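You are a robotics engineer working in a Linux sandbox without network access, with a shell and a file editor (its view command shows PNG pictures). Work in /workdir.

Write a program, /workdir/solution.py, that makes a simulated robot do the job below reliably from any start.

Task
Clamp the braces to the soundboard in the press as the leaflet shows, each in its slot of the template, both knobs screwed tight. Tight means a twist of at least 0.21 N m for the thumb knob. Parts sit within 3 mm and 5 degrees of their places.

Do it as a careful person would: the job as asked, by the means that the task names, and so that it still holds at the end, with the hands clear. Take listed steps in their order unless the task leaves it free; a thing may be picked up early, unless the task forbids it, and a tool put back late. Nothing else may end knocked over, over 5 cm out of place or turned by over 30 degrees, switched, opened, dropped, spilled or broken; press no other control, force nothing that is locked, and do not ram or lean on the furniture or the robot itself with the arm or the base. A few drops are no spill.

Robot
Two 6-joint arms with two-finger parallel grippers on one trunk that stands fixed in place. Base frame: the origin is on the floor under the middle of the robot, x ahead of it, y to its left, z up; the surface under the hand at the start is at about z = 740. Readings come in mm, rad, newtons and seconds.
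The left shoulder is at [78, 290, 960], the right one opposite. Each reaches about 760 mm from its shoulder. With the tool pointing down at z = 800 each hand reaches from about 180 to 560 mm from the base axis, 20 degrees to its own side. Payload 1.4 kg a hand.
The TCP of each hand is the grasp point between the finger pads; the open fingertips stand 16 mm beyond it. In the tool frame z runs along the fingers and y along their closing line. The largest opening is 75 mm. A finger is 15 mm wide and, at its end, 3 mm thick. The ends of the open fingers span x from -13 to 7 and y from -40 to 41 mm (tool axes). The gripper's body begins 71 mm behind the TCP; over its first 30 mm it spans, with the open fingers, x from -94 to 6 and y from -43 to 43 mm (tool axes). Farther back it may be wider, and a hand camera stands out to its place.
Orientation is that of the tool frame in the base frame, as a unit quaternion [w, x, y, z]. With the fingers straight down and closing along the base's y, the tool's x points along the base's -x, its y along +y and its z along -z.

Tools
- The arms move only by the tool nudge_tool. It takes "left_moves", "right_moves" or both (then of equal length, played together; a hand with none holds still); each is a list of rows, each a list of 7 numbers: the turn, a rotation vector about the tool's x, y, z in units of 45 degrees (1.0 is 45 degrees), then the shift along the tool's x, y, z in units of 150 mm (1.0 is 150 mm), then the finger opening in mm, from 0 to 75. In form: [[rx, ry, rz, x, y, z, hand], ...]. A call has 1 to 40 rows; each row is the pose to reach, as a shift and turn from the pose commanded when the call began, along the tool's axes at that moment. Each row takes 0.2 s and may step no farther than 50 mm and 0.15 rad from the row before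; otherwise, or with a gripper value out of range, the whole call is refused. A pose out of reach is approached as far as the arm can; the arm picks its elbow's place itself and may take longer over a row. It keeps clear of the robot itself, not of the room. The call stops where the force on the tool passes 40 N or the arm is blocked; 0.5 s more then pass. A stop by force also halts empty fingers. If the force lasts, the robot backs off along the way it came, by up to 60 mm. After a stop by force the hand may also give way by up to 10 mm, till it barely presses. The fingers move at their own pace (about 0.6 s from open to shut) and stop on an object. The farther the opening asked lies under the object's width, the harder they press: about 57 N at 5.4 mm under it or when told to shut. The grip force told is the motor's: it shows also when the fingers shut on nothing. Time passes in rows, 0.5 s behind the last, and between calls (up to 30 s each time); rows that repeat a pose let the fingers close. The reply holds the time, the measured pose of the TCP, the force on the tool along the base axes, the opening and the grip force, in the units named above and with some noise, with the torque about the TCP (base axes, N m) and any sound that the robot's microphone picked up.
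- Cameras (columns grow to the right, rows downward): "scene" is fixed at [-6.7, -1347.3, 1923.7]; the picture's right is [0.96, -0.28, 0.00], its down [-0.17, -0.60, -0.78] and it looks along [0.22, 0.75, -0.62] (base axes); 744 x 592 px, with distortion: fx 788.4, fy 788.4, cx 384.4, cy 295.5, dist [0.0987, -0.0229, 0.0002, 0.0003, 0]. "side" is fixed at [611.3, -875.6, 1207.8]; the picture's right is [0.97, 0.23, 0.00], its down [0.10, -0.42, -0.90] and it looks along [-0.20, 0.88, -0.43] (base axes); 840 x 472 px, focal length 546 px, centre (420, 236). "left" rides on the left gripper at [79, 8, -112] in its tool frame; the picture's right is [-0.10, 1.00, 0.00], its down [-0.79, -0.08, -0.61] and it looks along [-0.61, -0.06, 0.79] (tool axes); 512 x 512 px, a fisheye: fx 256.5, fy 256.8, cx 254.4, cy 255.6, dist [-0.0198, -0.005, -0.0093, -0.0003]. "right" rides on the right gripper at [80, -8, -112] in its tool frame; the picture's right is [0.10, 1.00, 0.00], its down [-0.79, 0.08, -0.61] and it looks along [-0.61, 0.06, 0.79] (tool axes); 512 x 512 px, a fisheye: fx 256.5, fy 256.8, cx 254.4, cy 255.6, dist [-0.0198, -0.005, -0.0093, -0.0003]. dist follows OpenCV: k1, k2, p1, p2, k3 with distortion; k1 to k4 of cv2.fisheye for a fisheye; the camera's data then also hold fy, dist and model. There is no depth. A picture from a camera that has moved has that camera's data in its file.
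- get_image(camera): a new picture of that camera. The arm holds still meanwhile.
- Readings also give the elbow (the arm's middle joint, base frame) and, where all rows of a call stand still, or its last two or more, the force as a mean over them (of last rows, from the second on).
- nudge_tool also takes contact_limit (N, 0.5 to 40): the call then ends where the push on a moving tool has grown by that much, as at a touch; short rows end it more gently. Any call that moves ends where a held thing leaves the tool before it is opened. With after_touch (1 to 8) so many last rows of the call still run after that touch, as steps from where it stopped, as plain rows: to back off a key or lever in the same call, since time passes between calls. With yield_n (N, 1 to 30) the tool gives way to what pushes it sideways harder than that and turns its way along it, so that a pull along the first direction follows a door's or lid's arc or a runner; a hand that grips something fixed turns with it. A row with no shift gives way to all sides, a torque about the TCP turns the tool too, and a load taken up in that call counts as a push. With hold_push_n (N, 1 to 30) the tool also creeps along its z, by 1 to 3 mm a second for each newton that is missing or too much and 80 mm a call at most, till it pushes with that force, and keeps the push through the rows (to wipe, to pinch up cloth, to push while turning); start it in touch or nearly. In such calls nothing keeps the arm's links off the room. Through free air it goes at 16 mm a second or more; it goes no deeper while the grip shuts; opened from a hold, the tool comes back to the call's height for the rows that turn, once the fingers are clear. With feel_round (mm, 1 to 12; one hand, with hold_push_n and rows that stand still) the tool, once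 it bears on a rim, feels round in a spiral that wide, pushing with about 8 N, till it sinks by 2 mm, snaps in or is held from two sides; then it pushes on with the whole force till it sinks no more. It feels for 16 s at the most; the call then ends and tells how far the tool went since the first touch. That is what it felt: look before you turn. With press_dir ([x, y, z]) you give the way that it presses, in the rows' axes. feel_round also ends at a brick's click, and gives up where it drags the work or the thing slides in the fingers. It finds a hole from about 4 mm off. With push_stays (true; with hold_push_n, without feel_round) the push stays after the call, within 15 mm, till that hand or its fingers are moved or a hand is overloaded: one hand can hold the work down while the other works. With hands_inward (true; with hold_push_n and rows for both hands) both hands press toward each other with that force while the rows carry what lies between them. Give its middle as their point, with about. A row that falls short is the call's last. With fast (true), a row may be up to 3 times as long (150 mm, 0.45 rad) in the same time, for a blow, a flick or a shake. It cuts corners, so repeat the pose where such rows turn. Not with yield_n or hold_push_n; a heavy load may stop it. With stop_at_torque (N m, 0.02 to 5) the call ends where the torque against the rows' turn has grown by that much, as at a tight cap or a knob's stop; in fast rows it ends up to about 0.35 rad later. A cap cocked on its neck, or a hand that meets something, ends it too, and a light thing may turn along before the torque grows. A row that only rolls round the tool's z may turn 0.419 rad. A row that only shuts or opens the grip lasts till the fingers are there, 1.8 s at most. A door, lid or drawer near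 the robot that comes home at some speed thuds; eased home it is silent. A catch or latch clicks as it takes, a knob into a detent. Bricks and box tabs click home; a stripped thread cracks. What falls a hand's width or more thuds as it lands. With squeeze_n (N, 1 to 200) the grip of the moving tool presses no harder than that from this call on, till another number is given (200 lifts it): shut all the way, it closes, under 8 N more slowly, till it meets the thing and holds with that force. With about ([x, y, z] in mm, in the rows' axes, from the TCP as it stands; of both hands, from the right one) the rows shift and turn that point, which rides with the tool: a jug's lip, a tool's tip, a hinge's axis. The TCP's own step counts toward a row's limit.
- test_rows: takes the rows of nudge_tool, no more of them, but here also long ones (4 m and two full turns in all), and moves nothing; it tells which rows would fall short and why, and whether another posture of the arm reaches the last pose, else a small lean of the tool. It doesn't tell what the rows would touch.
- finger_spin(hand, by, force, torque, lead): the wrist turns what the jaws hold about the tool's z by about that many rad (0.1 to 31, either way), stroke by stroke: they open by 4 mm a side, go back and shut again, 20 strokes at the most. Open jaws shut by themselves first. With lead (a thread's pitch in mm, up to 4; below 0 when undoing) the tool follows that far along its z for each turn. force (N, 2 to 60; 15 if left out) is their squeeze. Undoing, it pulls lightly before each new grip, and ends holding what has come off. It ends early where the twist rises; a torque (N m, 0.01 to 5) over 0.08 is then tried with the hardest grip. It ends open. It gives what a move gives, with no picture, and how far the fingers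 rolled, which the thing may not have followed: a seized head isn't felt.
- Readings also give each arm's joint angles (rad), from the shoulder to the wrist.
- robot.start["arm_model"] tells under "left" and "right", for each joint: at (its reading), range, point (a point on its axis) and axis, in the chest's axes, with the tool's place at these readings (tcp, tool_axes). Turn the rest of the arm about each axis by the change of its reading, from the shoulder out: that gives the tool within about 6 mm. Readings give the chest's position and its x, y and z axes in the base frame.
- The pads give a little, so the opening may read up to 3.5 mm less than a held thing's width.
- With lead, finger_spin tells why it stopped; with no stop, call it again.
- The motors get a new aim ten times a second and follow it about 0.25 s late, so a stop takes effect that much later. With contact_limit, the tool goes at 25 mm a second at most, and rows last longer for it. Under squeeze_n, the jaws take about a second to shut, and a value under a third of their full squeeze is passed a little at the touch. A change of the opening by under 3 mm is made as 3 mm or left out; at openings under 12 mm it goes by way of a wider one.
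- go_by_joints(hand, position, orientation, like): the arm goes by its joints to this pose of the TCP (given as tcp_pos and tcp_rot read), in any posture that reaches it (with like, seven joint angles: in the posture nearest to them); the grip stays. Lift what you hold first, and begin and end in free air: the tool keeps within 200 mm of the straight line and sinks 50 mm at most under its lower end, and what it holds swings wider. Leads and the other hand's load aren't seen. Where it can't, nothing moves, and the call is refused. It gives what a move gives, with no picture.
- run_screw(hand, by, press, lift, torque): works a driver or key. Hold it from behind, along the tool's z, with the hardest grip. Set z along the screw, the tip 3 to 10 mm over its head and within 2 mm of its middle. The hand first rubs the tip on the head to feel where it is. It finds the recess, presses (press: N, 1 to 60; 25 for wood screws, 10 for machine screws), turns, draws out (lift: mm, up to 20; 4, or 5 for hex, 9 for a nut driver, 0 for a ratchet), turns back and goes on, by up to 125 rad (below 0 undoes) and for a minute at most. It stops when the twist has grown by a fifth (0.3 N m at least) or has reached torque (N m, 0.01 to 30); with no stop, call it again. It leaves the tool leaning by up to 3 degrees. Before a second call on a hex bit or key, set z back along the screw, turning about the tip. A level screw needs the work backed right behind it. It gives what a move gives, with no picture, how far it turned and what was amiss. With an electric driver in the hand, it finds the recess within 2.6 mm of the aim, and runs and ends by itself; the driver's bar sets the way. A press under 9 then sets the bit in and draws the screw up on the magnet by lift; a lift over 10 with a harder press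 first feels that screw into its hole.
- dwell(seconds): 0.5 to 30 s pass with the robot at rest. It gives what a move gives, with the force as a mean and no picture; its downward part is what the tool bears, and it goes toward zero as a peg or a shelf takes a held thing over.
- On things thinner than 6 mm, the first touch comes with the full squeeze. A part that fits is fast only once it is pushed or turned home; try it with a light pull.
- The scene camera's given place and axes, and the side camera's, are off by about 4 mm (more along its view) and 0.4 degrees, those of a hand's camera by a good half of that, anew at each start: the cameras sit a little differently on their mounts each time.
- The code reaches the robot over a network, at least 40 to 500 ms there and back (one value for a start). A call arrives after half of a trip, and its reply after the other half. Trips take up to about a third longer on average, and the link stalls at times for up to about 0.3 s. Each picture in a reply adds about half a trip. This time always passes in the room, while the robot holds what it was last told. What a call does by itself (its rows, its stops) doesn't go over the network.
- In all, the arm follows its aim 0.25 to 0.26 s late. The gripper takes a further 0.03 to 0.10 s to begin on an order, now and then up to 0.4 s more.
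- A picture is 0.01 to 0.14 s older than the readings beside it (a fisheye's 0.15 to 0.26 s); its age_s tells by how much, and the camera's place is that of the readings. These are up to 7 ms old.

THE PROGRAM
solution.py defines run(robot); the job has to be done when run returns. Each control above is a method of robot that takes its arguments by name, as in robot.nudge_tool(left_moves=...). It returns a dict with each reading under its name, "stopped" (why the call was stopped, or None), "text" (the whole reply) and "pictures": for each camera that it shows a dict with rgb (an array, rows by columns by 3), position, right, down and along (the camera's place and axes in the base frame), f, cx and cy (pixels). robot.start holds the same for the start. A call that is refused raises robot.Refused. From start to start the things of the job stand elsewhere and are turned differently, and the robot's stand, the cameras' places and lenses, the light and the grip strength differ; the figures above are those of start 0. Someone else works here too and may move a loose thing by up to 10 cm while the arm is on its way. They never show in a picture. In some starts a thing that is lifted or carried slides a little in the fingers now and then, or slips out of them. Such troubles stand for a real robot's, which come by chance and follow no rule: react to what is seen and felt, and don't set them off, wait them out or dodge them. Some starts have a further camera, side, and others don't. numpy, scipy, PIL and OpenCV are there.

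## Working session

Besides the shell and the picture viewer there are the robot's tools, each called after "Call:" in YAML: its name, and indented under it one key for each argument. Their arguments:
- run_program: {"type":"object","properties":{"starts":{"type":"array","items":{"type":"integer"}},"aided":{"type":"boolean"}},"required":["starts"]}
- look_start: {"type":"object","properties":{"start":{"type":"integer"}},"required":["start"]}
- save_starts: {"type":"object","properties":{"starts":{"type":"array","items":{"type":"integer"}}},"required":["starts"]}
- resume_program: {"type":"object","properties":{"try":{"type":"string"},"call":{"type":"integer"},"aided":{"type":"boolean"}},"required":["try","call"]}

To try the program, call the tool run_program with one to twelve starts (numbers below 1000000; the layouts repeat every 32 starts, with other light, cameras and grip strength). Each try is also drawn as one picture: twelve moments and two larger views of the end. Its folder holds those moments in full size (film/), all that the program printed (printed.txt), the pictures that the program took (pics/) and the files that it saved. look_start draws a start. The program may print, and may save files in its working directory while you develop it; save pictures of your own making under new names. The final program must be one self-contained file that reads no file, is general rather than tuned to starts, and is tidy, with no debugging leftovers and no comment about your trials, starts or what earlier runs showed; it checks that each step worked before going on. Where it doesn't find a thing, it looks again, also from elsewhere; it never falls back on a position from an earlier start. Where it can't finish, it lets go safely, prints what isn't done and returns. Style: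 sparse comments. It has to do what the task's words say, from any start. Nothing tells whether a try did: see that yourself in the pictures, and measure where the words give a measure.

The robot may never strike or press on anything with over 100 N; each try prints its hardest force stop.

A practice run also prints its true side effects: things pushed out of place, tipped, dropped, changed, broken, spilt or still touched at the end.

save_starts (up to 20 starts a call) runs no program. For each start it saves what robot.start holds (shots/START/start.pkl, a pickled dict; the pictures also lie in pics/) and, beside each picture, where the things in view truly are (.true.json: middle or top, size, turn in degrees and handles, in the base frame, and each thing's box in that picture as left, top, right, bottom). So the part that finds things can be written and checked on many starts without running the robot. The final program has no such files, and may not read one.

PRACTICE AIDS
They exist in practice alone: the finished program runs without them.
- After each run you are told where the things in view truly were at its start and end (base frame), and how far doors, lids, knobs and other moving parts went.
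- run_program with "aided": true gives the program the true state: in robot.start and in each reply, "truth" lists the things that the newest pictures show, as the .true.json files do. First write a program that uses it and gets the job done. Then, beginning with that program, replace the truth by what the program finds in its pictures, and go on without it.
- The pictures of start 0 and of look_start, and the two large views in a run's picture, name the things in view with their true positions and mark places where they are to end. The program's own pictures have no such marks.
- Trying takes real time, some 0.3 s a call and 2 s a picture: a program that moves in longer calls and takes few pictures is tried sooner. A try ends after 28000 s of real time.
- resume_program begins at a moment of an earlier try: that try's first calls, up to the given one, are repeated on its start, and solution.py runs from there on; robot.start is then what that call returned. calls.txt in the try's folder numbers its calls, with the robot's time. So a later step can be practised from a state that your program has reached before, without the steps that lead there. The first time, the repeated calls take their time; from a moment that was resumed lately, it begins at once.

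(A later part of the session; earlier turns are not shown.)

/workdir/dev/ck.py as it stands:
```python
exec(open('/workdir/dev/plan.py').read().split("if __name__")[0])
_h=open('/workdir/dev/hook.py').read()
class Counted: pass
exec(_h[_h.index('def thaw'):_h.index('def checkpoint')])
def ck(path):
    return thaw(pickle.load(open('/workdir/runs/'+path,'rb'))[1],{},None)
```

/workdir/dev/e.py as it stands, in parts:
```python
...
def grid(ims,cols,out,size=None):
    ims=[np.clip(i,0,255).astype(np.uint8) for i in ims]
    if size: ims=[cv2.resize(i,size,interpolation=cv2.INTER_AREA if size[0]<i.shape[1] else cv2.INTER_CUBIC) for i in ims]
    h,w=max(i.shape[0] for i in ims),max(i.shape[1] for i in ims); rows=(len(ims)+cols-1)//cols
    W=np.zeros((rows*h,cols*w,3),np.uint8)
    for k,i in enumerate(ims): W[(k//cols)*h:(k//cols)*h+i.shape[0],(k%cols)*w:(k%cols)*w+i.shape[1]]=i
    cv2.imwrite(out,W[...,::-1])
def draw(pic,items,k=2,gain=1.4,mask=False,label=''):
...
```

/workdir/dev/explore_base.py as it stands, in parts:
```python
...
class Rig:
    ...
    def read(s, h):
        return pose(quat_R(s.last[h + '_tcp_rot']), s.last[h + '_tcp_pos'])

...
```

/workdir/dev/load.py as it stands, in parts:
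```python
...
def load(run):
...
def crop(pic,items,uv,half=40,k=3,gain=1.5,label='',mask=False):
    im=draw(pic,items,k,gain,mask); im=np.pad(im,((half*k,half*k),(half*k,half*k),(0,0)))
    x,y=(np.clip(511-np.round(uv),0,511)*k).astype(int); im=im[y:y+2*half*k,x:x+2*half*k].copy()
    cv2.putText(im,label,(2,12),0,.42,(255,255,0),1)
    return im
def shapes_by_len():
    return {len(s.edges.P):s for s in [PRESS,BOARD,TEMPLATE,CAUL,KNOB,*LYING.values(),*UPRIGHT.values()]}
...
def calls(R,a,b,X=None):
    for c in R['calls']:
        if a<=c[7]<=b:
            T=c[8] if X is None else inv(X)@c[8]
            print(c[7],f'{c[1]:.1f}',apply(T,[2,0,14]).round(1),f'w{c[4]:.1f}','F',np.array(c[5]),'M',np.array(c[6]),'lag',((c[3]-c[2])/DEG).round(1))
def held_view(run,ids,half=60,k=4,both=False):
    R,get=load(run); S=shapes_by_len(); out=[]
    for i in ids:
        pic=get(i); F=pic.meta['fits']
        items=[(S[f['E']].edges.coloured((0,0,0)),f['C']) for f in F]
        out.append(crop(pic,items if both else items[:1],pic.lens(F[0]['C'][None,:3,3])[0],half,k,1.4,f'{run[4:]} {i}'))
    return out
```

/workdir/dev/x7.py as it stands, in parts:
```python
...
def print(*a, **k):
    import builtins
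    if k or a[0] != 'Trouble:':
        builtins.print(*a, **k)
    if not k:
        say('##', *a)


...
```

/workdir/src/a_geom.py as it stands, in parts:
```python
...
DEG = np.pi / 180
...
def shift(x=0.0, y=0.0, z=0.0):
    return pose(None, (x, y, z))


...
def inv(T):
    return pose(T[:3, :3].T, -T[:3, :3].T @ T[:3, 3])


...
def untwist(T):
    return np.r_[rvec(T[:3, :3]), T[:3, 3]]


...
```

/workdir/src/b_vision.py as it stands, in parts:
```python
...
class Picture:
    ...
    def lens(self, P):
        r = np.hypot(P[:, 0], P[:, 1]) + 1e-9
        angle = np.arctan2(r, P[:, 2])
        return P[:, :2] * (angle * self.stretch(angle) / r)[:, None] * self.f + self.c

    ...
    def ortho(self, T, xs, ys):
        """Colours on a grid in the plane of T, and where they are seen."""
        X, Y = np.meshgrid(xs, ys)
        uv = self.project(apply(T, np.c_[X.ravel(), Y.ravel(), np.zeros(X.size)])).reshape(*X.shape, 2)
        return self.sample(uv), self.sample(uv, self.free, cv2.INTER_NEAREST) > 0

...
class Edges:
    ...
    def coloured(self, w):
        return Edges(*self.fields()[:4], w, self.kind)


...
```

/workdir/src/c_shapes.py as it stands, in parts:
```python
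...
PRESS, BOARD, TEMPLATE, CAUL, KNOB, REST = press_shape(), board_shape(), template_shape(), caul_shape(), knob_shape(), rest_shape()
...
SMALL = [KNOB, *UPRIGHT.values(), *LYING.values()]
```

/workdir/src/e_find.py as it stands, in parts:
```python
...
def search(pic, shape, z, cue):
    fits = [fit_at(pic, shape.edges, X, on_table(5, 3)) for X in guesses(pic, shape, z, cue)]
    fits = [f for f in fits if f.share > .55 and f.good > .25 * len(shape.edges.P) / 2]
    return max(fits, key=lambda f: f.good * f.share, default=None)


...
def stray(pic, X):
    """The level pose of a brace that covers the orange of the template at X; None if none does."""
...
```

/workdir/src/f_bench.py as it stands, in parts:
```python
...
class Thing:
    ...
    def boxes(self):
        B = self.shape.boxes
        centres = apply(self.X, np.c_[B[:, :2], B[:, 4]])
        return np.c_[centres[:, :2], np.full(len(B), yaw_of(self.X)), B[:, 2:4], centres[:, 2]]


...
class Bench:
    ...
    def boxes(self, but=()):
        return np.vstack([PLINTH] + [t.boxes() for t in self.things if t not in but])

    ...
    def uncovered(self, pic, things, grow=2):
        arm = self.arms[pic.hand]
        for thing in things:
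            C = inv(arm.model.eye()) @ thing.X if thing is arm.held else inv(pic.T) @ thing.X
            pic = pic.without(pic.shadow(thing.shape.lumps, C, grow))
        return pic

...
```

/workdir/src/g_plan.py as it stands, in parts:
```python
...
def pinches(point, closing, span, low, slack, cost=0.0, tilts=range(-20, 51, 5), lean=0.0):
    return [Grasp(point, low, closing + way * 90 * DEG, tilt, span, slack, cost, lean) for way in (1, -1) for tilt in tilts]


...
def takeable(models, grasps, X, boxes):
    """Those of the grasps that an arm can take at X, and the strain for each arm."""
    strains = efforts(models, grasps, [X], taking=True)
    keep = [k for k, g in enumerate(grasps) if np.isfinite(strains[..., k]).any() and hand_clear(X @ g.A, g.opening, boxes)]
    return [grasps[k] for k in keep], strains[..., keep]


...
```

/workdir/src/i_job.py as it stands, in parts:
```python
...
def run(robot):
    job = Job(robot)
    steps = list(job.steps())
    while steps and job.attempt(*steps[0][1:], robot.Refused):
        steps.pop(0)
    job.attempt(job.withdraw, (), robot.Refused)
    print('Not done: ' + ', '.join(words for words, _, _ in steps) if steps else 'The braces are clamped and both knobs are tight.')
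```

View /tmp/a.png

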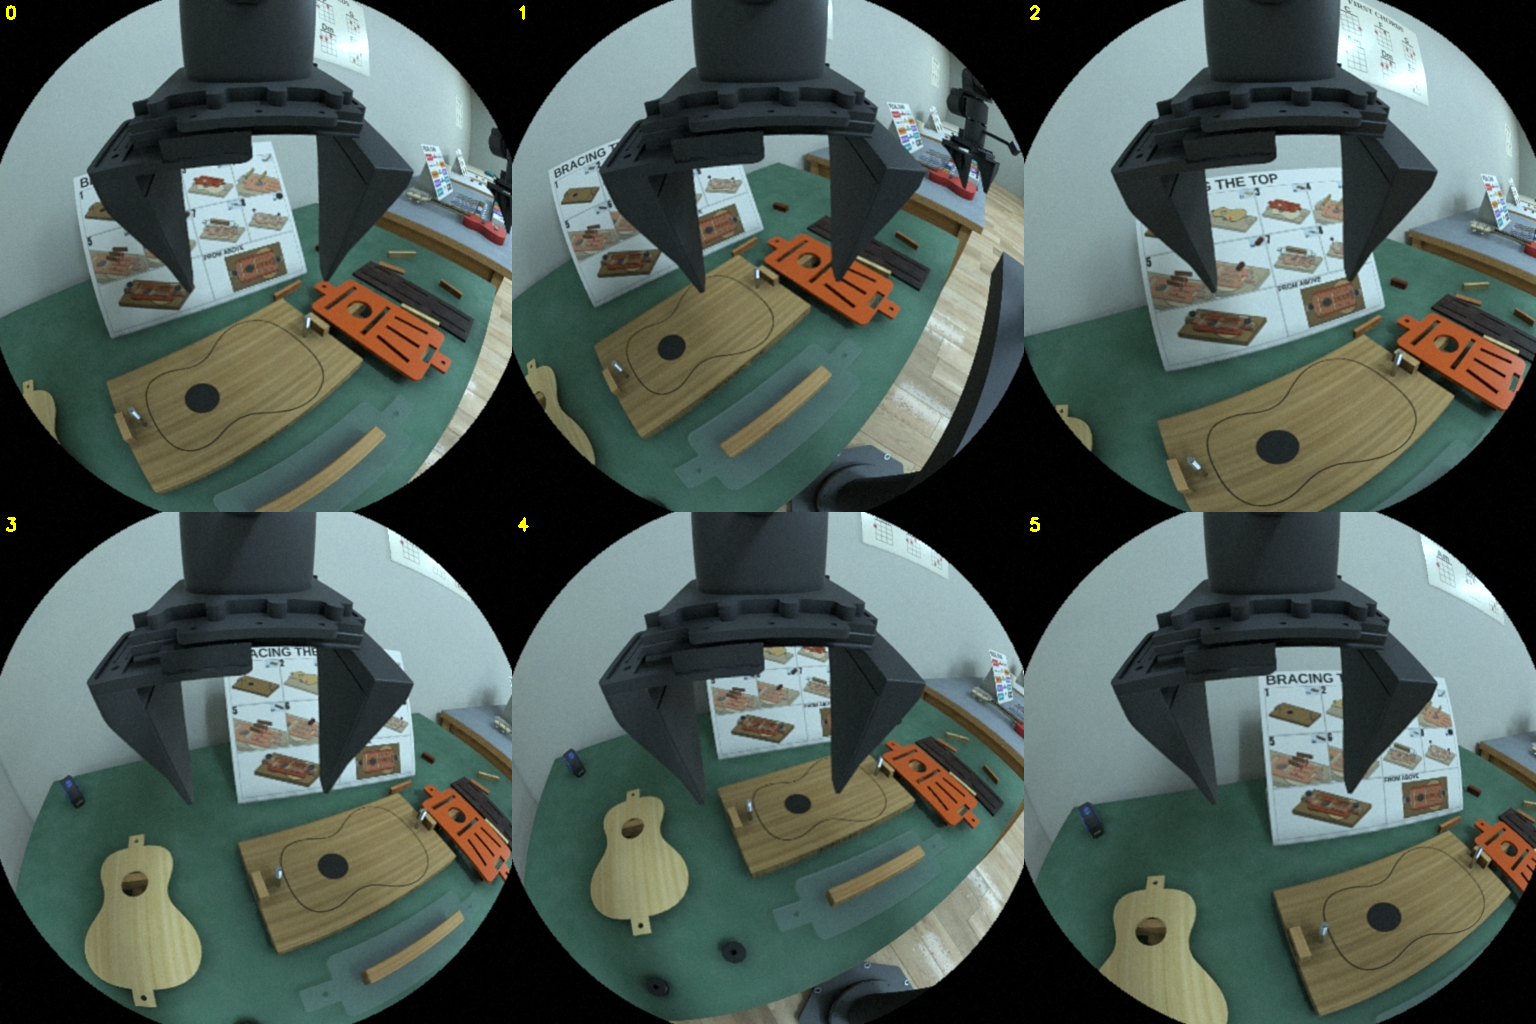

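```bash
cd /workdir && sed -i 's/for f in F\]$/for f in F if f["E"] in S]/' dev/load.py && python3 - <<'E'
exec(open('dev/load.py').read())
ims=held_view('037_start109',[80,81,84,86,90,94,98],60,3)
R,get=load('037_start109')
ims+=[cv2.resize(draw(get(i),[],2,1.4,label=str(i))[300:900,200:800],(360,360)) for i in (79,99,103,105,106)]
grid(ims,4,'/tmp/a.png')
for i in (79,80): print([(f['E'],f['good'],round(f['share'],2),untwist(inv(f['guess'])@f['C'])*[57,57,57,1,1,1]) for f in R['pics'][i]['fits']])
calls(R,291,300)
E
```

```text
[(170, 70, 0.93, array([-0.08,  0.16, -0.34, -4.08,  0.1 ,  0.66]))]
[(170, 28, 0.67, array([-0.  ,  0.27,  0.19,  0.03, -0.04,  0.13])), (170, 28, 0.65, array([-0.03,  0.17,  0.14,  0.05, -0.62,  1.82])), (170, 8, 0.17, array([-0.  ,  0.  ,  0.  ,  0.08, -0.01,  0.03])), (170, 8, 0.16, array([ 0.  ,  0.  ,  0.  ,  0.06, -0.01,  0.03]))]
291 535.1 [ 709.7 -433.   828.5] w75.0 F [1.5 0.7 0.3] M [0.01 0.04 0.  ] lag [ 0.5 -6.9 12.8 -6.9  2.6  3. ]
293 538.6 [ 709.9 -439.   765.3] w75.0 F [-0.5 -0.2 -0.8] M [-0.02 -0.03 -0.01] lag [ 0.3 -4.9 -5.6  9.8 -0.1 -0.2]
294 540.9 [ 712.2 -438.1  760.1] w75.0 F [ 5.1  0.  -1.2] M [ 0.01  0.02 -0.03] lag [-0.1 -0.9 -0.7  1.7  0.   0.2]
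295 542.7 [ 708.2 -438.1  754.6] w75.0 F [ 2.  -0.5  0.3] M [0.02 0.11 0.01] lag [-0.1  0.  -0.6 -0.4 -0.3  0. ]
296 544.3 [ 710.4 -439.2  756.6] w75.0 F [-4.4  0.5  0.5] M [-0.04 -0.03  0.03] lag [ 0.   0.2 -0.8  0.5  0.2  0.4]
297 545.8 [ 708.1 -438.7  754.9] w75.0 F [-5.6  0.5  0.3] M [0.   0.01 0.02] lag [ 0.1  0.  -0.5 -0.3  0.1 -0.2]
298 547.4 [ 708.2 -438.6  755.3] w66.8 F [-0.4  0.  -0.1] M [ 0.02 -0.01  0.  ] lag [-0.  -0.1 -0.3 -0.4  0.   0.2]
299 550.7 [ 710.4 -438.8  809. ] w66.8 F [ 2.8 -1.2 -0.1] M [-0.01 -0.02  0.01] lag [-0.   3.9  4.2 -8.4  0.   0. ]
```

View /tmp/a.png

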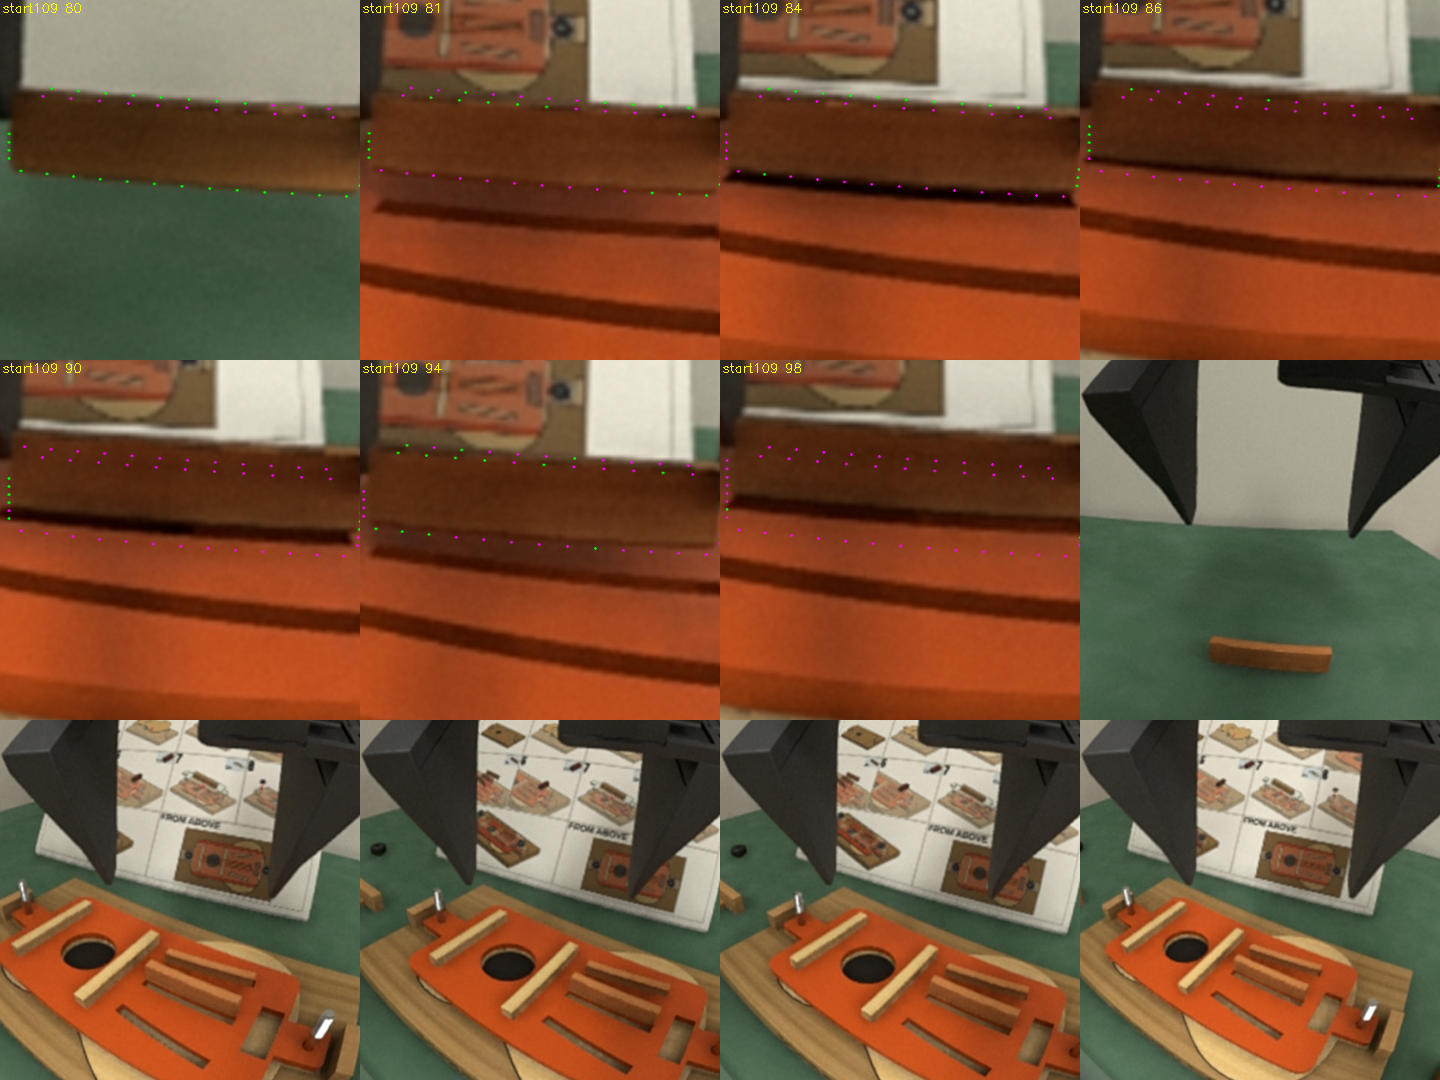

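```bash
cd /workdir && cat > dev/ins.py <<'E'
import re,sys,glob
for d in sorted(glob.glob(f'/workdir/runs/{sys.argv[1]}_start*')):
    cur=None
    for l in open(d+'/log.txt'):
        m=re.search(r'took @\S+ lean (\d+) (.*?) (left|right) tilt (\S+) .* span (\S+)',l)
        if m: cur=[d[-8:].replace('start','').strip('_t'),l.split()[2][:-1],m[2][:4],'end' if float(m[5]) in (68,40) else 'side',m[4]] if m[2][:3] in sys.argv[2] else None; first=True
        if cur is None: continue
        if 'sound' in l: cur.append('S%.1f'%float(re.findall(r'-?[\d.]+(?:e-?\d+)?',l.split('sound')[1])[2]))
        if ' rub ' in l:
            v=[[float(x) for x in s.split()] for s in re.findall(r'\[([-\d. e+]+)\]',l)]
            cur.append(('' if 'True' in l else '!')+'>'.join(f'{p[2]:.1f}' for p in (v[:1]+v[1:][-1:] if len(v)>5 else v if v[0]!=v[1] else v[:1]))+f'(y{v[-1][1]:+.0f})')
        if 'proud' in l or 'Trouble' in l: print(*cur,'|',re.sub(r' \[.*','',l.split('] ',1)[1].strip())[-26:]); cur=None
E
python3 dev/ins.py 037 fan
```

```text
100 p72 fan  end 45 S1.4 6.1>3.8(y-0) 3.8>3.4>-0.6(y-2) | proud fan brace -0.4
100 p81 fan  end 40 S-0.7 6.9>6.9>1.3(y-2) !1.3>1.5(y-2) | proud fan brace 0.0
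100 p91 fan  side 50 S-1.1 !5.9>6.7>6.5>7.3>6.9(y+2) !6.6>6.9>6.7>6.9>6.8(y+2) S-0.4 !6.8>7.6>7.2>7.2>6.9(y+1) !6.7>7.1>7.2>7.3>7.1(y+3) S0.1 !7.3>7.4>7.2>7.6>7.4(y+2) !6.6>7.5>7.1>7.4>6.8(y+6) | e fan brace does not go in
100 p119 fan  side 40 S1.8 4.6(y-1) 4.6>0.8>-0.2(y+0) | proud fan brace 0.6
104 p62 fan  end 35 S-0.1 3.0(y-0) 3.0>1.3>0.2(y+1) | proud fan brace 0.3
104 p72 fan  side 50 S-0.3 !7.0>6.5>7.1>6.8>6.4(y+4) !5.4>6.1>6.3>6.6>6.4(y+4) S0.8 !5.5>5.3>5.4>6.0>5.6(y+2) !6.3>7.5>5.8>5.7>5.6(y+3) S-1.4 !7.1>7.1>5.8>7.2>5.3(y+0) !7.0>7.3>7.3>7.6>7.2(y+4) | e fan brace does not go in
104 p99 fan  end 30 S0.2 5.3>1.5(y+0) 1.5>-0.6(y-0) | proud fan brace 0.3
104 p110 fan  side 30 S-2.9 !6.7>6.3>6.8>6.5>6.9(y-5) !8.0>6.2>7.0>6.4>6.6(y-4) S-0.1 !7.2>6.3>6.3>6.7>8.0(y-4) !6.6>6.7>7.5>6.8>7.1(y-5) S0.1 6.6>6.2>6.4>3.7(y+0) !3.7>6.9(y-2) !6.2>6.4>6.2>6.8>6.8(y-6) | e fan brace does not go in
104 p135 fan  side 30 S0.2 2.5(y-0) 2.5>-0.1(y-2) | proud fan brace -0.4
107 p71 fan  end 50 S0.3 9.2>6.7>2.4(y+2) 2.4>-0.1(y+0) | proud fan brace 0.1
107 p83 fan  end 45 S0.3 1.2(y+1) 1.2>-0.3(y-0) | proud fan brace 0.2
107 p96 fan  end 40 S0.5 5.2>3.1(y-1) 3.1>0.5(y-0) | proud fan brace -0.1
109 p71 fan  end 40 S0.2 2.4(y-1) 2.4>0.4(y-0) | proud fan brace -0.2
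109 p80 fan  end 45 S0.2 4.0(y+0) !4.0>3.8(y-1) 1.9(y+1) !1.9>2.7(y-2) S-4.7 !7.6>7.1>6.7>5.8>4.8(y+1) 1.1(y+1) !1.1>1.0(y-2) |  brace is not at its place
109 p138 fan  end 35 S0.3 5.3>4.1(y+1) 4.1>1.1>-0.3(y-2) | proud fan brace -0.2
113 p70 fan  end 35 S-0.5 0.9(y-0) 0.9>-0.1(y-1) | proud fan brace 0.1
113 p80 fan  side 45 S2.3 2.5(y+0) 2.5>-1.9(y-2) | proud fan brace -0.5
113 p90 fan  end 50 S-0.4 5.2>3.1(y-0) 3.1>-1.3(y-1) | proud fan brace 0.1
114 p65 fan  end 45 S0.6 6.9>4.9>2.4(y-2) 2.4>0.8>0.2(y-2) | proud fan brace -0.2
114 p74 fan  end 40 S1.1 2.5(y+0) 2.5>0.6(y-0) | proud fan brace 0.4
114 p85 fan  side 40 S0.4 2.7(y+0) 2.7>0.7>0.4(y+1) | proud fan brace 0.3
116 p62 fan  end 25 S-1.0 3.9(y-0) 3.9>0.2(y+0) | proud fan brace -0.0
116 p72 fan  side 40 S-0.8 !5.4>6.9>7.4>6.6>6.9(y+4) 6.4>6.8>2.7(y+1) 2.7>-0.0(y+0) | proud fan brace -0.2
116 p87 fan  end 45 | se is now the measured one
116 p94 fan  side 5 S-1.2 2.5(y-1) 2.5>0.0(y-2) | proud fan brace -0.4
120 p70 fan  end 25 S-0.1 5.1>2.5(y+0) 2.5>0.3(y+1) | proud fan brace 0.2
120 p79 fan  side 25 S-0.3 2.5(y-2) 2.5>0.0(y-1) | proud fan brace -0.2
120 p95 fan  side 15 S-0.5 1.7(y+0) 1.7>-0.2(y-0) | proud fan brace 0.1
121 p73 fan  end 25 S-0.2 6.1>2.4(y-1) 2.4>0.4(y+0) | proud fan brace -0.0
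121 p82 fan  side -5 S-1.9 4.0(y-1) 4.0>1.5>0.4(y-0) | proud fan brace -0.1
121 p91 fan  end 30 S-0.0 4.4(y+0) 4.4>0.1(y-1) | proud fan brace 0.4
97 p68 fan  end 40 S-0.1 4.2(y-1) 4.2>0.2(y-0) | proud fan brace -0.3
97 p78 fan  end 35 S-0.3 3.9(y-0) 3.9>0.3(y-0) | proud fan brace 0.1
97 p87 fan  side 50 S-3.5 !6.5>6.4>6.7>7.0>7.0(y+2) !6.6>6.2>6.7>6.8>6.7(y+3) S-0.3 7.3>4.7(y-0) 4.7>0.6>-1.5(y+4) | mplate is not where it was
97 p110 fan  side 35 S1.2 5.3>1.9(y+1) 1.9>-0.4(y-1) | proud fan brace -0.1
98 p56 fan  end 25 S-0.3 4.4(y-0) 4.4>1.5>-0.1(y+1) | proud fan brace 0.1
98 p67 fan  side 25 S-0.4 3.7(y-1) 3.7>0.4(y-1) | proud fan brace -0.4
98 p76 fan  side 20 S-1.2 4.5(y-1) 4.5>-0.0(y-1) | proud fan brace -0.0
```

```bash
cd /workdir && python3 dev/ins.py 037 cro,tai
```

```text
100 p52 cros side 30 S-0.2 3.4(y+1) 3.4>1.0>0.4(y-2) | proud cross brace 0.6
100 p63 cros side 35 S2.6 4.3(y-0) 4.3>1.5>-2.0(y+1) | proud cross brace -0.1
100 p160 tail side 30 S1.4 !6.9>7.2>6.7>7.4>6.7(y+1) 1.7(y+0) 1.7>-0.3(y+1) | proud tail block 0.4
104 p40 cros side 30 S0.8 5.7>2.0(y+1) 2.0>0.2(y-1) | proud cross brace 0.5
104 p51 cros side 35 S-0.4 6.3>3.2(y-1) 3.2>2.0>0.9>0.1(y+0) | proud cross brace 0.3
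104 p144 tail side 30 S-0.8 3.2(y-0) 3.2>0.5(y-1) | proud tail block -0.0
107 p48 cros side 35 S1.1 2.5(y+0) 2.5>-0.2(y-1) | proud cross brace 0.4
107 p60 cros side 40 S-0.1 7.3>7.4>1.0(y-1) 1.0>0.5(y-1) | proud cross brace 0.1
107 p106 tail side 40 S0.3 1.9(y-0) 1.9>-0.1(y-1) | proud tail block 0.4
109 p50 cros side 30 S-0.5 4.1(y-0) 4.1>0.6>0.5(y+2) | proud cross brace 0.5
109 p61 cros side 35 S-0.7 3.0(y+0) 3.0>1.2>1.0>-0.1(y+1) | proud cross brace 0.3
113 p44 cros side 30 S-0.6 2.2(y-1) 2.2>1.0>0.5(y+1) | proud cross brace 0.3
113 p53 cros side 35 S-1.0 6.8>4.6(y-1) !4.6>8.1(y+0) 4.1(y-0) 4.1>1.2>0.9>0.3(y+0) | proud cross brace 0.1
113 p99 tail side 25 S-0.4 !7.0>5.5>6.3>5.6>6.7(y-2) 3.3(y+0) 3.3>1.1>0.3(y+1) | proud tail block 0.4
114 p44 cros side 30 S-0.1 0.9(y+1) 0.9>-0.0(y+2) | proud cross brace 0.4
114 p55 cros side 35 S0.3 0.2(y+1) 0.2(y+1) | proud cross brace 0.6
114 p96 tail side 35 S0.6 4.3(y+0) 4.3>0.2(y-1) | proud tail block 0.0
116 p41 cros side 15 S-0.3 2.7(y+0) 2.7>-0.2(y+1) | proud cross brace -0.2
116 p52 cros side 25 S-0.4 6.1>2.2(y-1) 2.2>0.1(y-2) | proud cross brace -0.3
116 p103 tail end 30 S-1.7 1.9(y-0) 1.9>0.8>0.1(y+0) | proud tail block 0.6
120 p50 cros side 30 S-0.0 4.3(y+1) 4.3>1.4>0.1(y+2) | proud cross brace 0.1
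120 p59 cros side 25 S0.0 3.1(y+0) 3.1>0.6(y-1) | proud cross brace 0.2
120 p106 tail end 25 S-0.2 5.4>0.7(y+3) 0.7>0.2(y-0) | proud tail block 0.0
121 p52 cros side 30 S-0.4 3.7(y+0) 3.7>2.3>0.2(y+1) | proud cross brace 0.1
121 p64 cros side 20 S-0.5 4.1(y+1) 4.1>2.8>-0.1(y+1) | proud cross brace 0.3
121 p101 tail side 20 S0.3 3.3(y+0) 3.3>0.8>-0.1(y+2) | proud tail block 0.5
97 p43 cros side 30 S-0.3 2.3(y-1) 2.3>0.0(y-1) | proud cross brace 0.5
97 p58 cros side 40 S0.2 5.8>4.5(y-2) 4.5>-0.0(y-2) | proud cross brace -0.3
97 p119 tail side 30 S0.5 2.4(y-0) 2.4>0.6(y+2) | proud tail block 0.5
98 p36 cros side 0 S-0.2 0.6(y-1) 0.6(y-1) | proud cross brace -0.3
98 p45 cros side 30 S-0.6 5.5>1.7(y-1) 1.7>0.1(y-1) | proud cross brace 0.0
98 p85 tail end 15 S-1.6 5.8>2.1(y-2) 2.1>1.0>0.3(y-0) | proud tail block 0.5
```

```bash
cd /workdir && sed -n '/p72\] took/,/p8[0-3]\]    rub/p' runs/037_start104/log.txt | cut -c1-200 | head -24; cat >> dev/load.py <<'E'
def over_view(run,ids,half=70,k=3):
    R,get=load(run); S=shapes_by_len(); out=[]
    for i in ids:
        pic=get(i); F=pic.meta['fits']; H=[f for f in F if f['E'] in S and S[f['E']] in SMALL]
        items=[(S[H[0]['E']].edges.coloured((0,0,0)),H[0]['C'])] if H else []
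        items+=[(TEMPLATE.edges,f['C']) for f in F if f['E'] not in S and f['E']>200]
        out.append(crop(pic,items,pic.lens((H or F)[0]['C'][None,:3,3])[0],half,k,1.4,f'{run[4:]} {i}'))
    return out
E
python3 - <<'E'
exec(open('dev/load.py').read())
ims=over_view('037_start104',[72,73,74,76])+over_view('037_start104',[110,111,112,114])+over_view('037_start100',[91,92,93,95])
grid(ims,4,'/tmp/a.png')
E
```

```text
[450s c257 p72] took @708,-418 lean 0 fan brace right tilt 50 [10.    0.   13.62] span 7.0 width 5.9 calls 7
[460s c262 p73]    keys [1.61 1.19 4.62 1.61 0.43 4.25] shares [0.64, 0.0, 0.07, 0.39, 0.83]
[462s c264 p74]    keys [ 3.64  0.86  0.05  3.64  0.15 -0.3 ] shares [0.43, 0.08, 0.03, 0.27, 0.75]
[465s c265 p74]    sound [-0.15 -0.   -0.28]
[475s c273 p75]    mend 7 [-0.3   0.47  0.44 -0.64  0.    0.  ]
[480s c277 p76]    mend 3 [-0.    0.21 -0.32  0.03  0.    0.  ]
[480s c278 p77]    keys [-0.49  0.45  9.19 -0.48  1.17 10.18] shares [0.61, 0.71, 0.61, 0.48, 0.79]
[498s c283 p77]    rub False [-0.5 -0.1  7. ]: [ 2.4 -1.3  6.5] [-4.6  3.7  7.1] [5.3 4.3 6.8] [-6.9  3.5  6.4]
[502s c286 p78]    mend 1 [-0.36 -0.07 -0.08  0.    0.    0.  ]
[502s c287 p79]    keys [-0.15  1.43 11.36 -0.14  1.46 11.71] shares [0.82, 0.2, 0.45, 0.32, 0.8]
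[521s c292 p79]    rub False [ 0.4 -0.7  5.4]: [3.4 1.7 6.1] [-4.5  3.4  6.3] [4.3 3.6 6.6] [-7.2  4.   6.4]
[527s c296 p80]    keys [-0.08 -0.38  3.21 -0.04 -1.01  1.1 ] shares [0.94, 0.16, 0.17, 0.24, 0.83]
[529s c298 p81]    keys [-0.61 -0.81  2.84 -0.58 -1.6   0.87] shares [0.7, 0.61, 0.58, 0.52, 0.82]
[532s c299 p81]    sound [0.41 0.   0.84]
[539s c305 p82]    mend 5 [ 0.41 -0.25  0.22  0.03 -0.12  0.  ]
[541s c307 p83]    mend 1 [ 0.15  0.38 -0.06  0.   -0.15  0.  ]
[541s c308 p84]    keys [-0.46  0.2  11.17 -0.41 -0.22  8.83] shares [0.8, 0.39, 0.56, 0.3, 0.83]
[559s c313 p84]    rub False [-0.1 -1.1  5.5]: [ 2.1 -1.2  5.3] [-5.6  4.1  5.4] [4.6 1.1 6. ] [-6.2  2.   5.6]
[566s c318 p85]    mend 3 [ 0.48  0.36 -0.6   0.    0.    0.  ]
[569s c321 p86]    mend 2 [ 0.16  0.26 -0.31 -0.05  0.    0.  ]
[571s c323 p87]    mend 1 [ 0.59  0.26 -0.3   0.    0.    0.  ]
[571s c324 p88]    keys [-0.9   2.34 11.88 -0.9   2.81 11.73] shares [0.82, 0.15, 0.48, 0.56, 0.79]
[588s c329 p88]    rub False [-0.2  0.3  6.3]: [3.7 1.3 7.5] [-4.7  4.6  5.8] [6.  2.7 5.7] [-7.3  2.7  5.6]
[594s c333 p89]    keys [-0.48  0.89  3.85 -0.47  0.1   5.01] shares [0.71, 0.7, 0.23, 0.2, 0.79]
```

View /tmp/a.png

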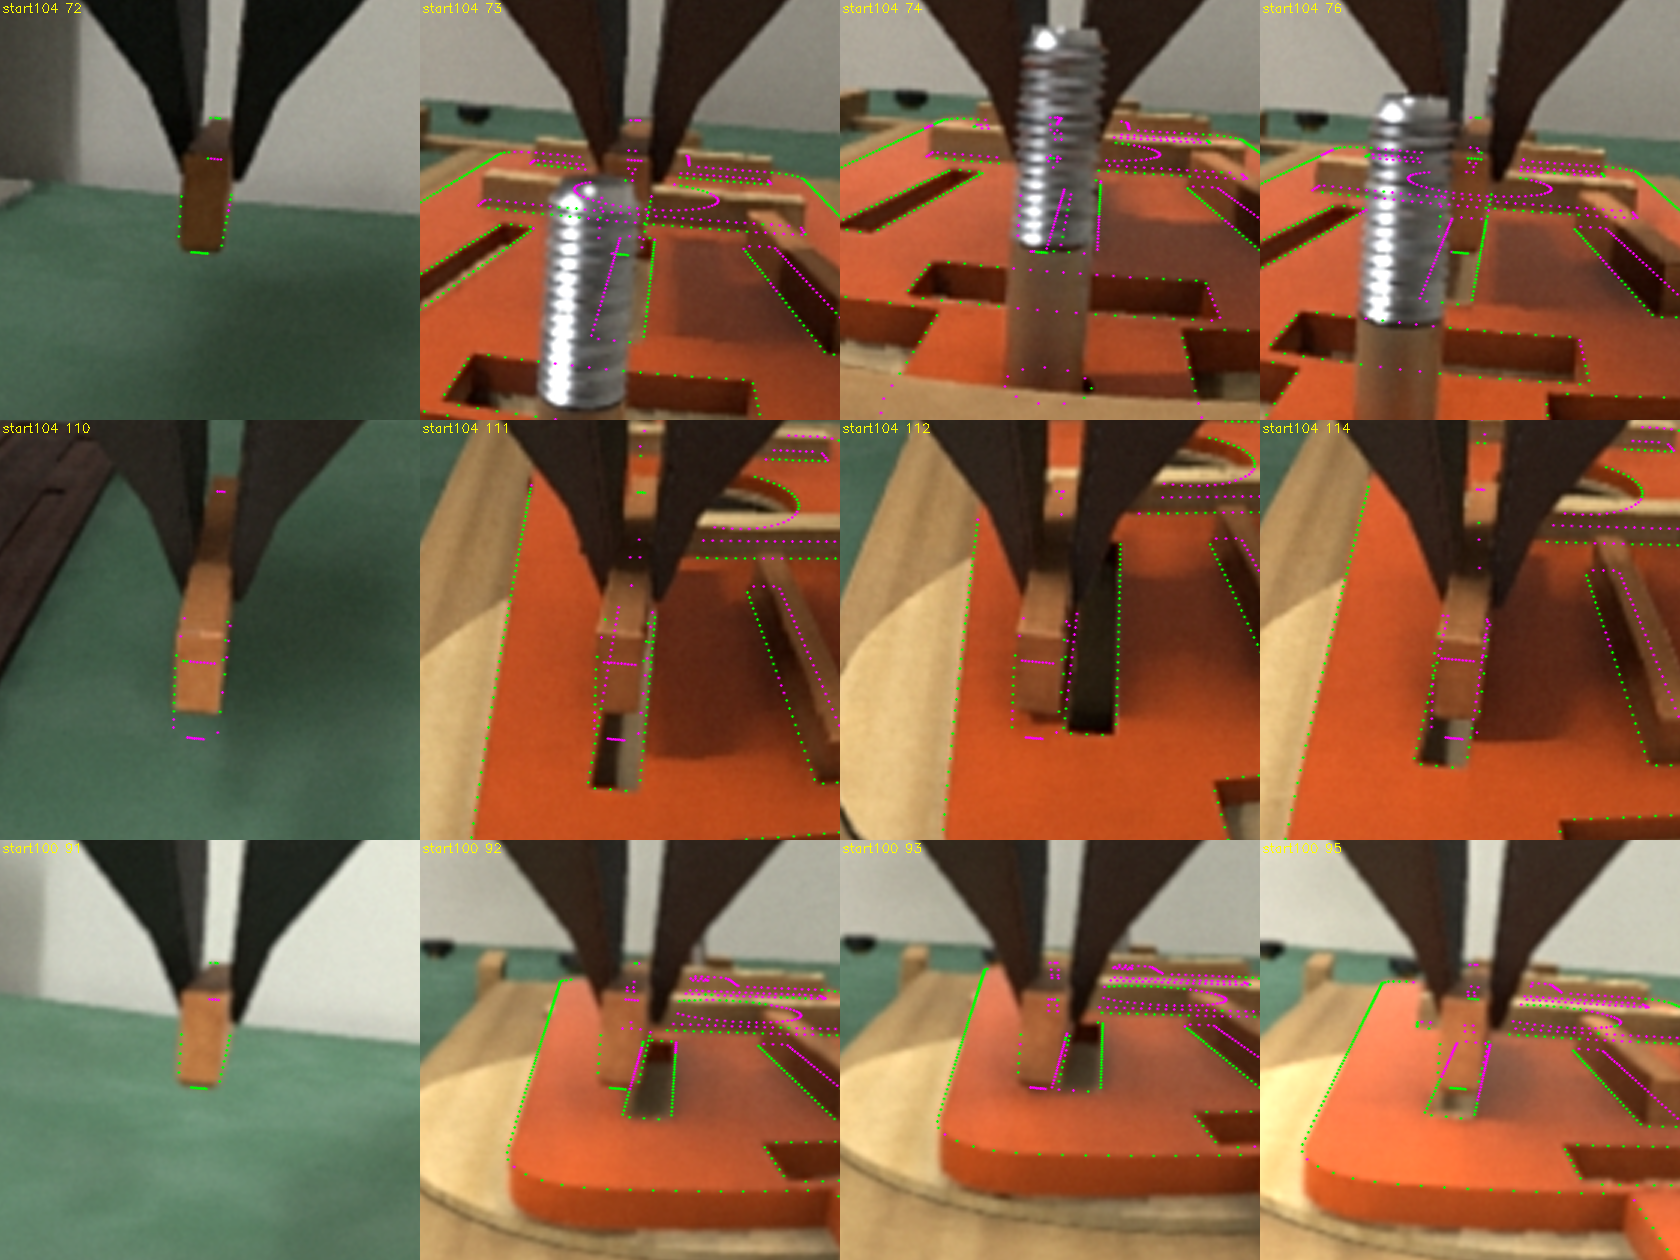

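```bash
cd /workdir && python3 - <<'E'
exec(open('dev/ck.py').read()); exec(open('dev/load.py').read().split('\n',1)[1])
b=ck('037_start109/ck_7.pkl')
R,get=load('037_start109')
template=b.plates[TEMPLATE]; ims=[]
for i in (103,104,105):
    pic=get(i); f=pic.meta['fits'][-1]; pic.T=template.X@inv(f['C'])
    p2=b.uncovered(pic,[t for t in b.stack if t.shape in SMALL],3)
    X=stray(p2,template.X); print(i,f['share'],None if X is None else untwist(inv(template.X)@X))
    img,seen=p2.ortho(template.X@shift(z=7),np.arange(-106,107.,.5),np.arange(-55,56.,.5))
    ims.append((img*1.3*(.6+.4*seen[...,None]))[::-1])
    pale=np.log((img[...,1]+img[...,2]+8)/(img[...,0]+8)); ims.append(np.repeat(((pale-np.median(pale))*600+100)[::-1,:,None],3,2))
    if X is not None:
        grasps=[g for slack in (14,22) for g in pinches((0,0),90*DEG,7,1.5,slack,(22-slack)/4)]
        print(len(takeable(b.models,grasps,X,b.boxes())[0]))
grid(ims,2,'/tmp/a.png')
E
```

```text
103 0.8366533864541833 [  0.     0.     0.03 -44.54  -7.33   7.  ]
0
104 0.8290258449304175 [  0.     0.     0.03 -44.78  -7.36   7.  ]
0
105 0.827037773359841 [  0.     0.     0.04 -45.06  -7.32   7.  ]
0
```

View /tmp/a.png

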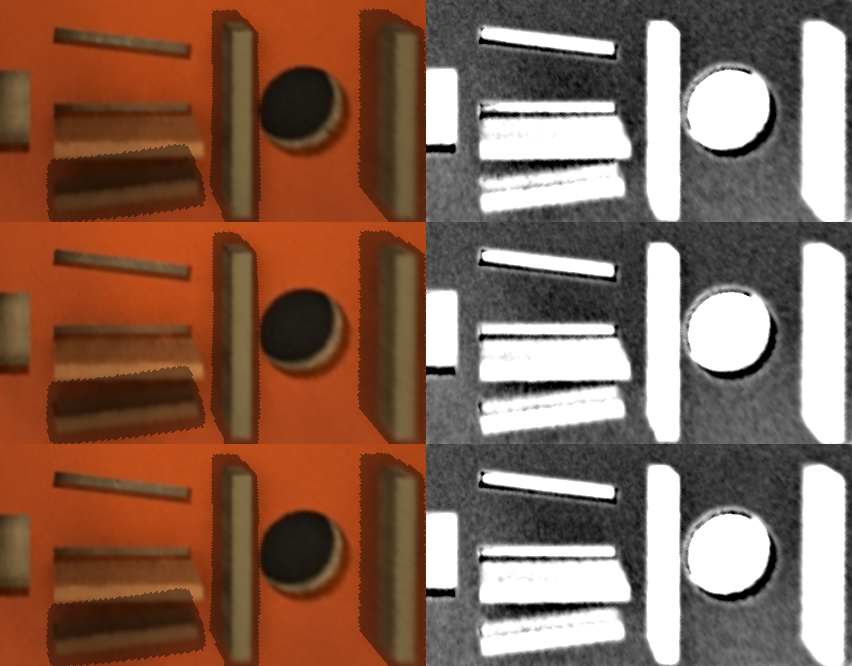

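```bash
cd /workdir && python3 - <<'E'
exec(open('dev/load.py').read())
ims=[]
for run,i,a,b in (('037_start109',120,427,437),('037_start109',124,447,456),('037_start109',128,466,475),('037_start97',53,189,198)):
    R,get=load(run); pic=get(i); f=pic.meta['fits'][-1]; X=pic.T@f['C']
    print(run,i,f['good'],round(f['share'],2),untwist(X),untwist(inv(f['guess'])@f['C'])*[57,57,57,1,1,1])
    print([ (np.round(t['centre'],1),round(t['yaw']),round(t['tilt'])) for t in pic.meta['truth'] if 'brace' in t['name'] and np.hypot(*(np.array(t['centre'][:2])-X[:2,3]))<30])
    calls(R,a,b,X)
    ims+=held_view(run,[i],70,3)
grid(ims,4,'/tmp/a.png')
E
```

```text
037_start109 120 77 0.91 [  -0.     -0.      2.39  708.22 -267.71  740.24] [-0.06 -0.07 -0.02  2.57 -1.74 -0.16]
[(array([ 712., -261.,  748.]), -42, 0)]
428 793.1 [21.1  2.2 20.8] w22.0 F [-3.5 -1.3 -0.7] M [ 0.    0.01 -0.02] lag [-0.3 -2.4 -7.3  8.8  0.1 -0.5]
429 795.0 [18.6  0.2 25.9] w22.0 F [ 5.6  0.5 -0.2] M [ 0.03  0.02 -0.01] lag [ 0.1 -0.2  0.2 -0.3  0.2 -0.7]
430 796.6 [15.9 -2.2 32.9] w22.0 F [-0.6  0.6 -0.7] M [ 0.   -0.04 -0.01] lag [ 0.1 -0.4  1.6 -0.6  0.3  1.4]
431 798.7 [19.4  0.1 23.8] w22.0 F [ 5.4  1.3 -0.8] M [0.02 0.05 0.02] lag [ 0.  -1.2  1.5 -1.4  0.2 -0.8]
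432 801.2 [17.9  0.5 10.9] w22.0 F [ 1.   0.1 -0.1] M [-0.01 -0.01  0.02] lag [-0.1 -1.1 -2.1  3.1 -0.7 -0.2]
433 802.7 [19.7  0.3 13. ] w22.0 F [-3.  -0.9 -0.9] M [-0.01 -0.03 -0.01] lag [ 0.  -0.5  0.8 -1.2  0.  -0.2]
434 804.6 [18.5 -2.  15.5] w22.0 F [-6.1 -0.6  0. ] M [ 0.02 -0.04  0.  ] lag [-0.1 -0.2  0.5 -0.6 -0.3 -0.7]
435 806.6 [17.8 -1.6 13.8] w22.0 F [-5.  -0.8 -0.5] M [ 0.06 -0.01 -0.02] lag [-0.1 -0.6  0.6 -0.1 -0.1  1.2]
436 808.2 [14.7 -5.2 20.6] w0.0 F [-4.7 -1.4  0.1] M [ 0.02 -0.05 -0.02] lag [ 0.  -0.1  1.1 -0.1  0.1 -0. ]
437 809.2 [ 10.5 -10.7  32.1] w22.0 F [-0.4  0.6  0.5] M [ 0.01 -0.06 -0.05] lag [-0.  -0.1  2.3 -0.6  0.1 -0.2]
037_start109 124 94 0.89 [  -0.      0.      2.34  712.14 -264.83  740.91] [ 0.01  0.02 -0.17  0.27  0.63  0.06]
[(array([ 716., -257.,  743.]), -45, 90)]
447 827.9 [19.4 -2.5 76.3] w56.0 F [ 0.3  0.4 -0.7] M [0.01 0.   0.07] lag [  0.    3.  -11.1   5.9  -9.9 -52.2]
449 831.5 [20.8 -0.1 12.4] w31.0 F [-0.5 -0.7 -0.3] M [-0.02  0.    0.02] lag [-0.1 -5.7 -3.9  8.6 -0.1 -0.4]
450 833.3 [19.9  0.8 12.8] w31.0 F [ 2.5  1.1 -1.9] M [ 0.01  0.05 -0.03] lag [-0.1 -0.8  0.3 -0.4 -0.3  0.4]
451 835.2 [19.2 -0.8 15.1] w31.0 F [-5.  -0.6  0.5] M [ 0.02 -0.05 -0.02] lag [ 0.  -0.  -1.1  1.1  0.1 -0.5]
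452 837.1 [19.2 -0.5 14.9] w31.0 F [ 0.  -0.7  0.2] M [-0.01 -0.02 -0.02] lag [-0.  -0.1 -0.5  0.4 -0.1  0.7]
453 839.0 [20.6  0.5 10.1] w31.0 F [-4.7 -0.5  0.4] M [-0.02 -0.02 -0.05] lag [-0.1 -0.5 -0.2 -0.1 -0.   0.1]
454 840.9 [19.8  0.8 10.6] w31.0 F [-2.1  0.5 -0.3] M [ 0.   -0.03 -0.01] lag [ 0.  -0.4 -0.2 -0.1 -0.1 -0.2]
455 841.9 [19.9  0.7 10.7] w3.5 F [-3.1 -0.8  0.7] M [ 0.   -0.02 -0.03] lag [ 0.1 -0.4 -0.2 -0.1  0.2 -0. ]
456 843.2 [19.8  0.6 10.8] w31.0 F [-3.8 -0.5  0.5] M [ 0.01 -0.02 -0.03] lag [-0.  -0.3 -0.2 -0.1  0.  -0. ]
037_start109 128 71 0.84 [  -0.01    0.      2.28  718.51 -260.58  743.2 ] [-0.09  0.17  0.14 -1.3  -2.57  2.23]
[(array([ 719., -255.,  743.]), -49, 90)]
466 861.2 [-1.5  1.7 88. ] w75.0 F [-5.8  0.2 -0.1] M [-0.01 -0.03 -0.04] lag [  7.6 -14.5  26.5 -16.   32.2  31.8]
468 865.0 [-2.9 -3.3 26.2] w75.0 F [-4.3  1.   0.4] M [-0.05 -0.02 -0.02] lag [-0.1 -5.5 -3.8  9.9  0.   0.2]
469 867.1 [ 0.3  0.9 14.5] w75.0 F [ 3.2 -0.4 -0.4] M [0.02 0.05 0.05] lag [ 0.  -0.8  0.6 -1.  -0.   0.3]
470 869.5 [0.7 2.5 3.3] w75.0 F [-1.   0.2  0. ] M [-0.06 -0.01 -0.02] lag [ 0.1 -1.1 -1.1  1.2 -0.3 -0.1]
471 871.0 [-1.2 -1.6  6.5] w75.0 F [ 5.9 -0.2 -0.6] M [-0.01  0.03  0.  ] lag [ 0.1 -0.5 -0.1  0.6  0.3 -0.3]
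472 872.5 [ 0.3 -0.9  6.8] w75.0 F [ 1.2 -0.6  0.2] M [-0.02  0.03  0.02] lag [-0.  -0.3  0.  -0.5 -0.2 -0.4]
473 874.1 [-1.4 -2.4 10.3] w66.8 F [-3.   0.1  0.2] M [-0.01 -0.02 -0.01] lag [-0.  -0.1  0.2 -0.2 -0.1 -0.1]
474 877.7 [-0.2 -1.3 60.8] w66.8 F [-5.7  1.1 -1.7] M [ 0.03 -0.08  0.  ] lag [ 0.   4.2  3.  -7.8 -0.1 -0. ]
037_start97 53 95 0.92 [  -0.      0.01   -2.88  695.49 -219.92  739.87] [-0.21 -0.    0.68 -0.92 -6.14 -0.1 ]
[(array([ 693., -232.,  748.]), 14, 0)]
189 346.5 [15.7  7.5 80.5] w47.9 F [-0.7 -0.1 -0.9] M [ 0.    0.01 -0.01] lag [ 2.8 -0.5 -1.5  1.4  5.9  7.2]
191 350.1 [14.9 -1.1 21.8] w23.8 F [ 1.6 -0.2 -0.8] M [ 0.01 -0.01 -0.01] lag [-0.5 -5.5 -3.5  8.5  0.4 -0. ]
192 351.9 [17.7 -0.2 20.4] w23.8 F [ 0.4  0.3 -0.3] M [0.02 0.04 0.  ] lag [-0.  -0.8  0.8 -1.3 -0.3 -0. ]
193 353.9 [14.9  0.2 23.3] w23.8 F [4.5 0.3 0. ] M [-0.01  0.05 -0.01] lag [ 0.  -0.4  0.1 -0.  -0.1 -0.2]
194 356.1 [16.1 -0.  11.4] w23.8 F [-1.9  0.2 -0.9] M [-0.01  0.01  0.  ] lag [ 0.1 -1.1 -1.7  2.6  0.3  0.3]
195 357.6 [15.9 -0.3 11.5] w23.8 F [-3.2 -0.1 -0.1] M [-0.01  0.    0.01] lag [ 0.  -0.4 -0.3 -0.   0.1 -0. ]
196 359.0 [15.2 -0.1 11.8] w23.8 F [-3.6 -1.3  0.2] M [ 0.01 -0.05 -0.01] lag [-0.  -0.4 -0.1 -0.3 -0.   0.2]
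197 360.1 [15.2 -0.2 11.9] w0.0 F [-0.3 -0.5 -0.5] M [ 0.   -0.01  0.01] lag [ 0.  -0.3 -0.2 -0.2 -0.  -0.1]
198 361.1 [15.1  0.  12.1] w23.0 F [-2.3  1.   0.5] M [ 0.02 -0.01  0.01] lag [ 0.  -0.3 -0.2 -0.1 -0.  -0.1]
```

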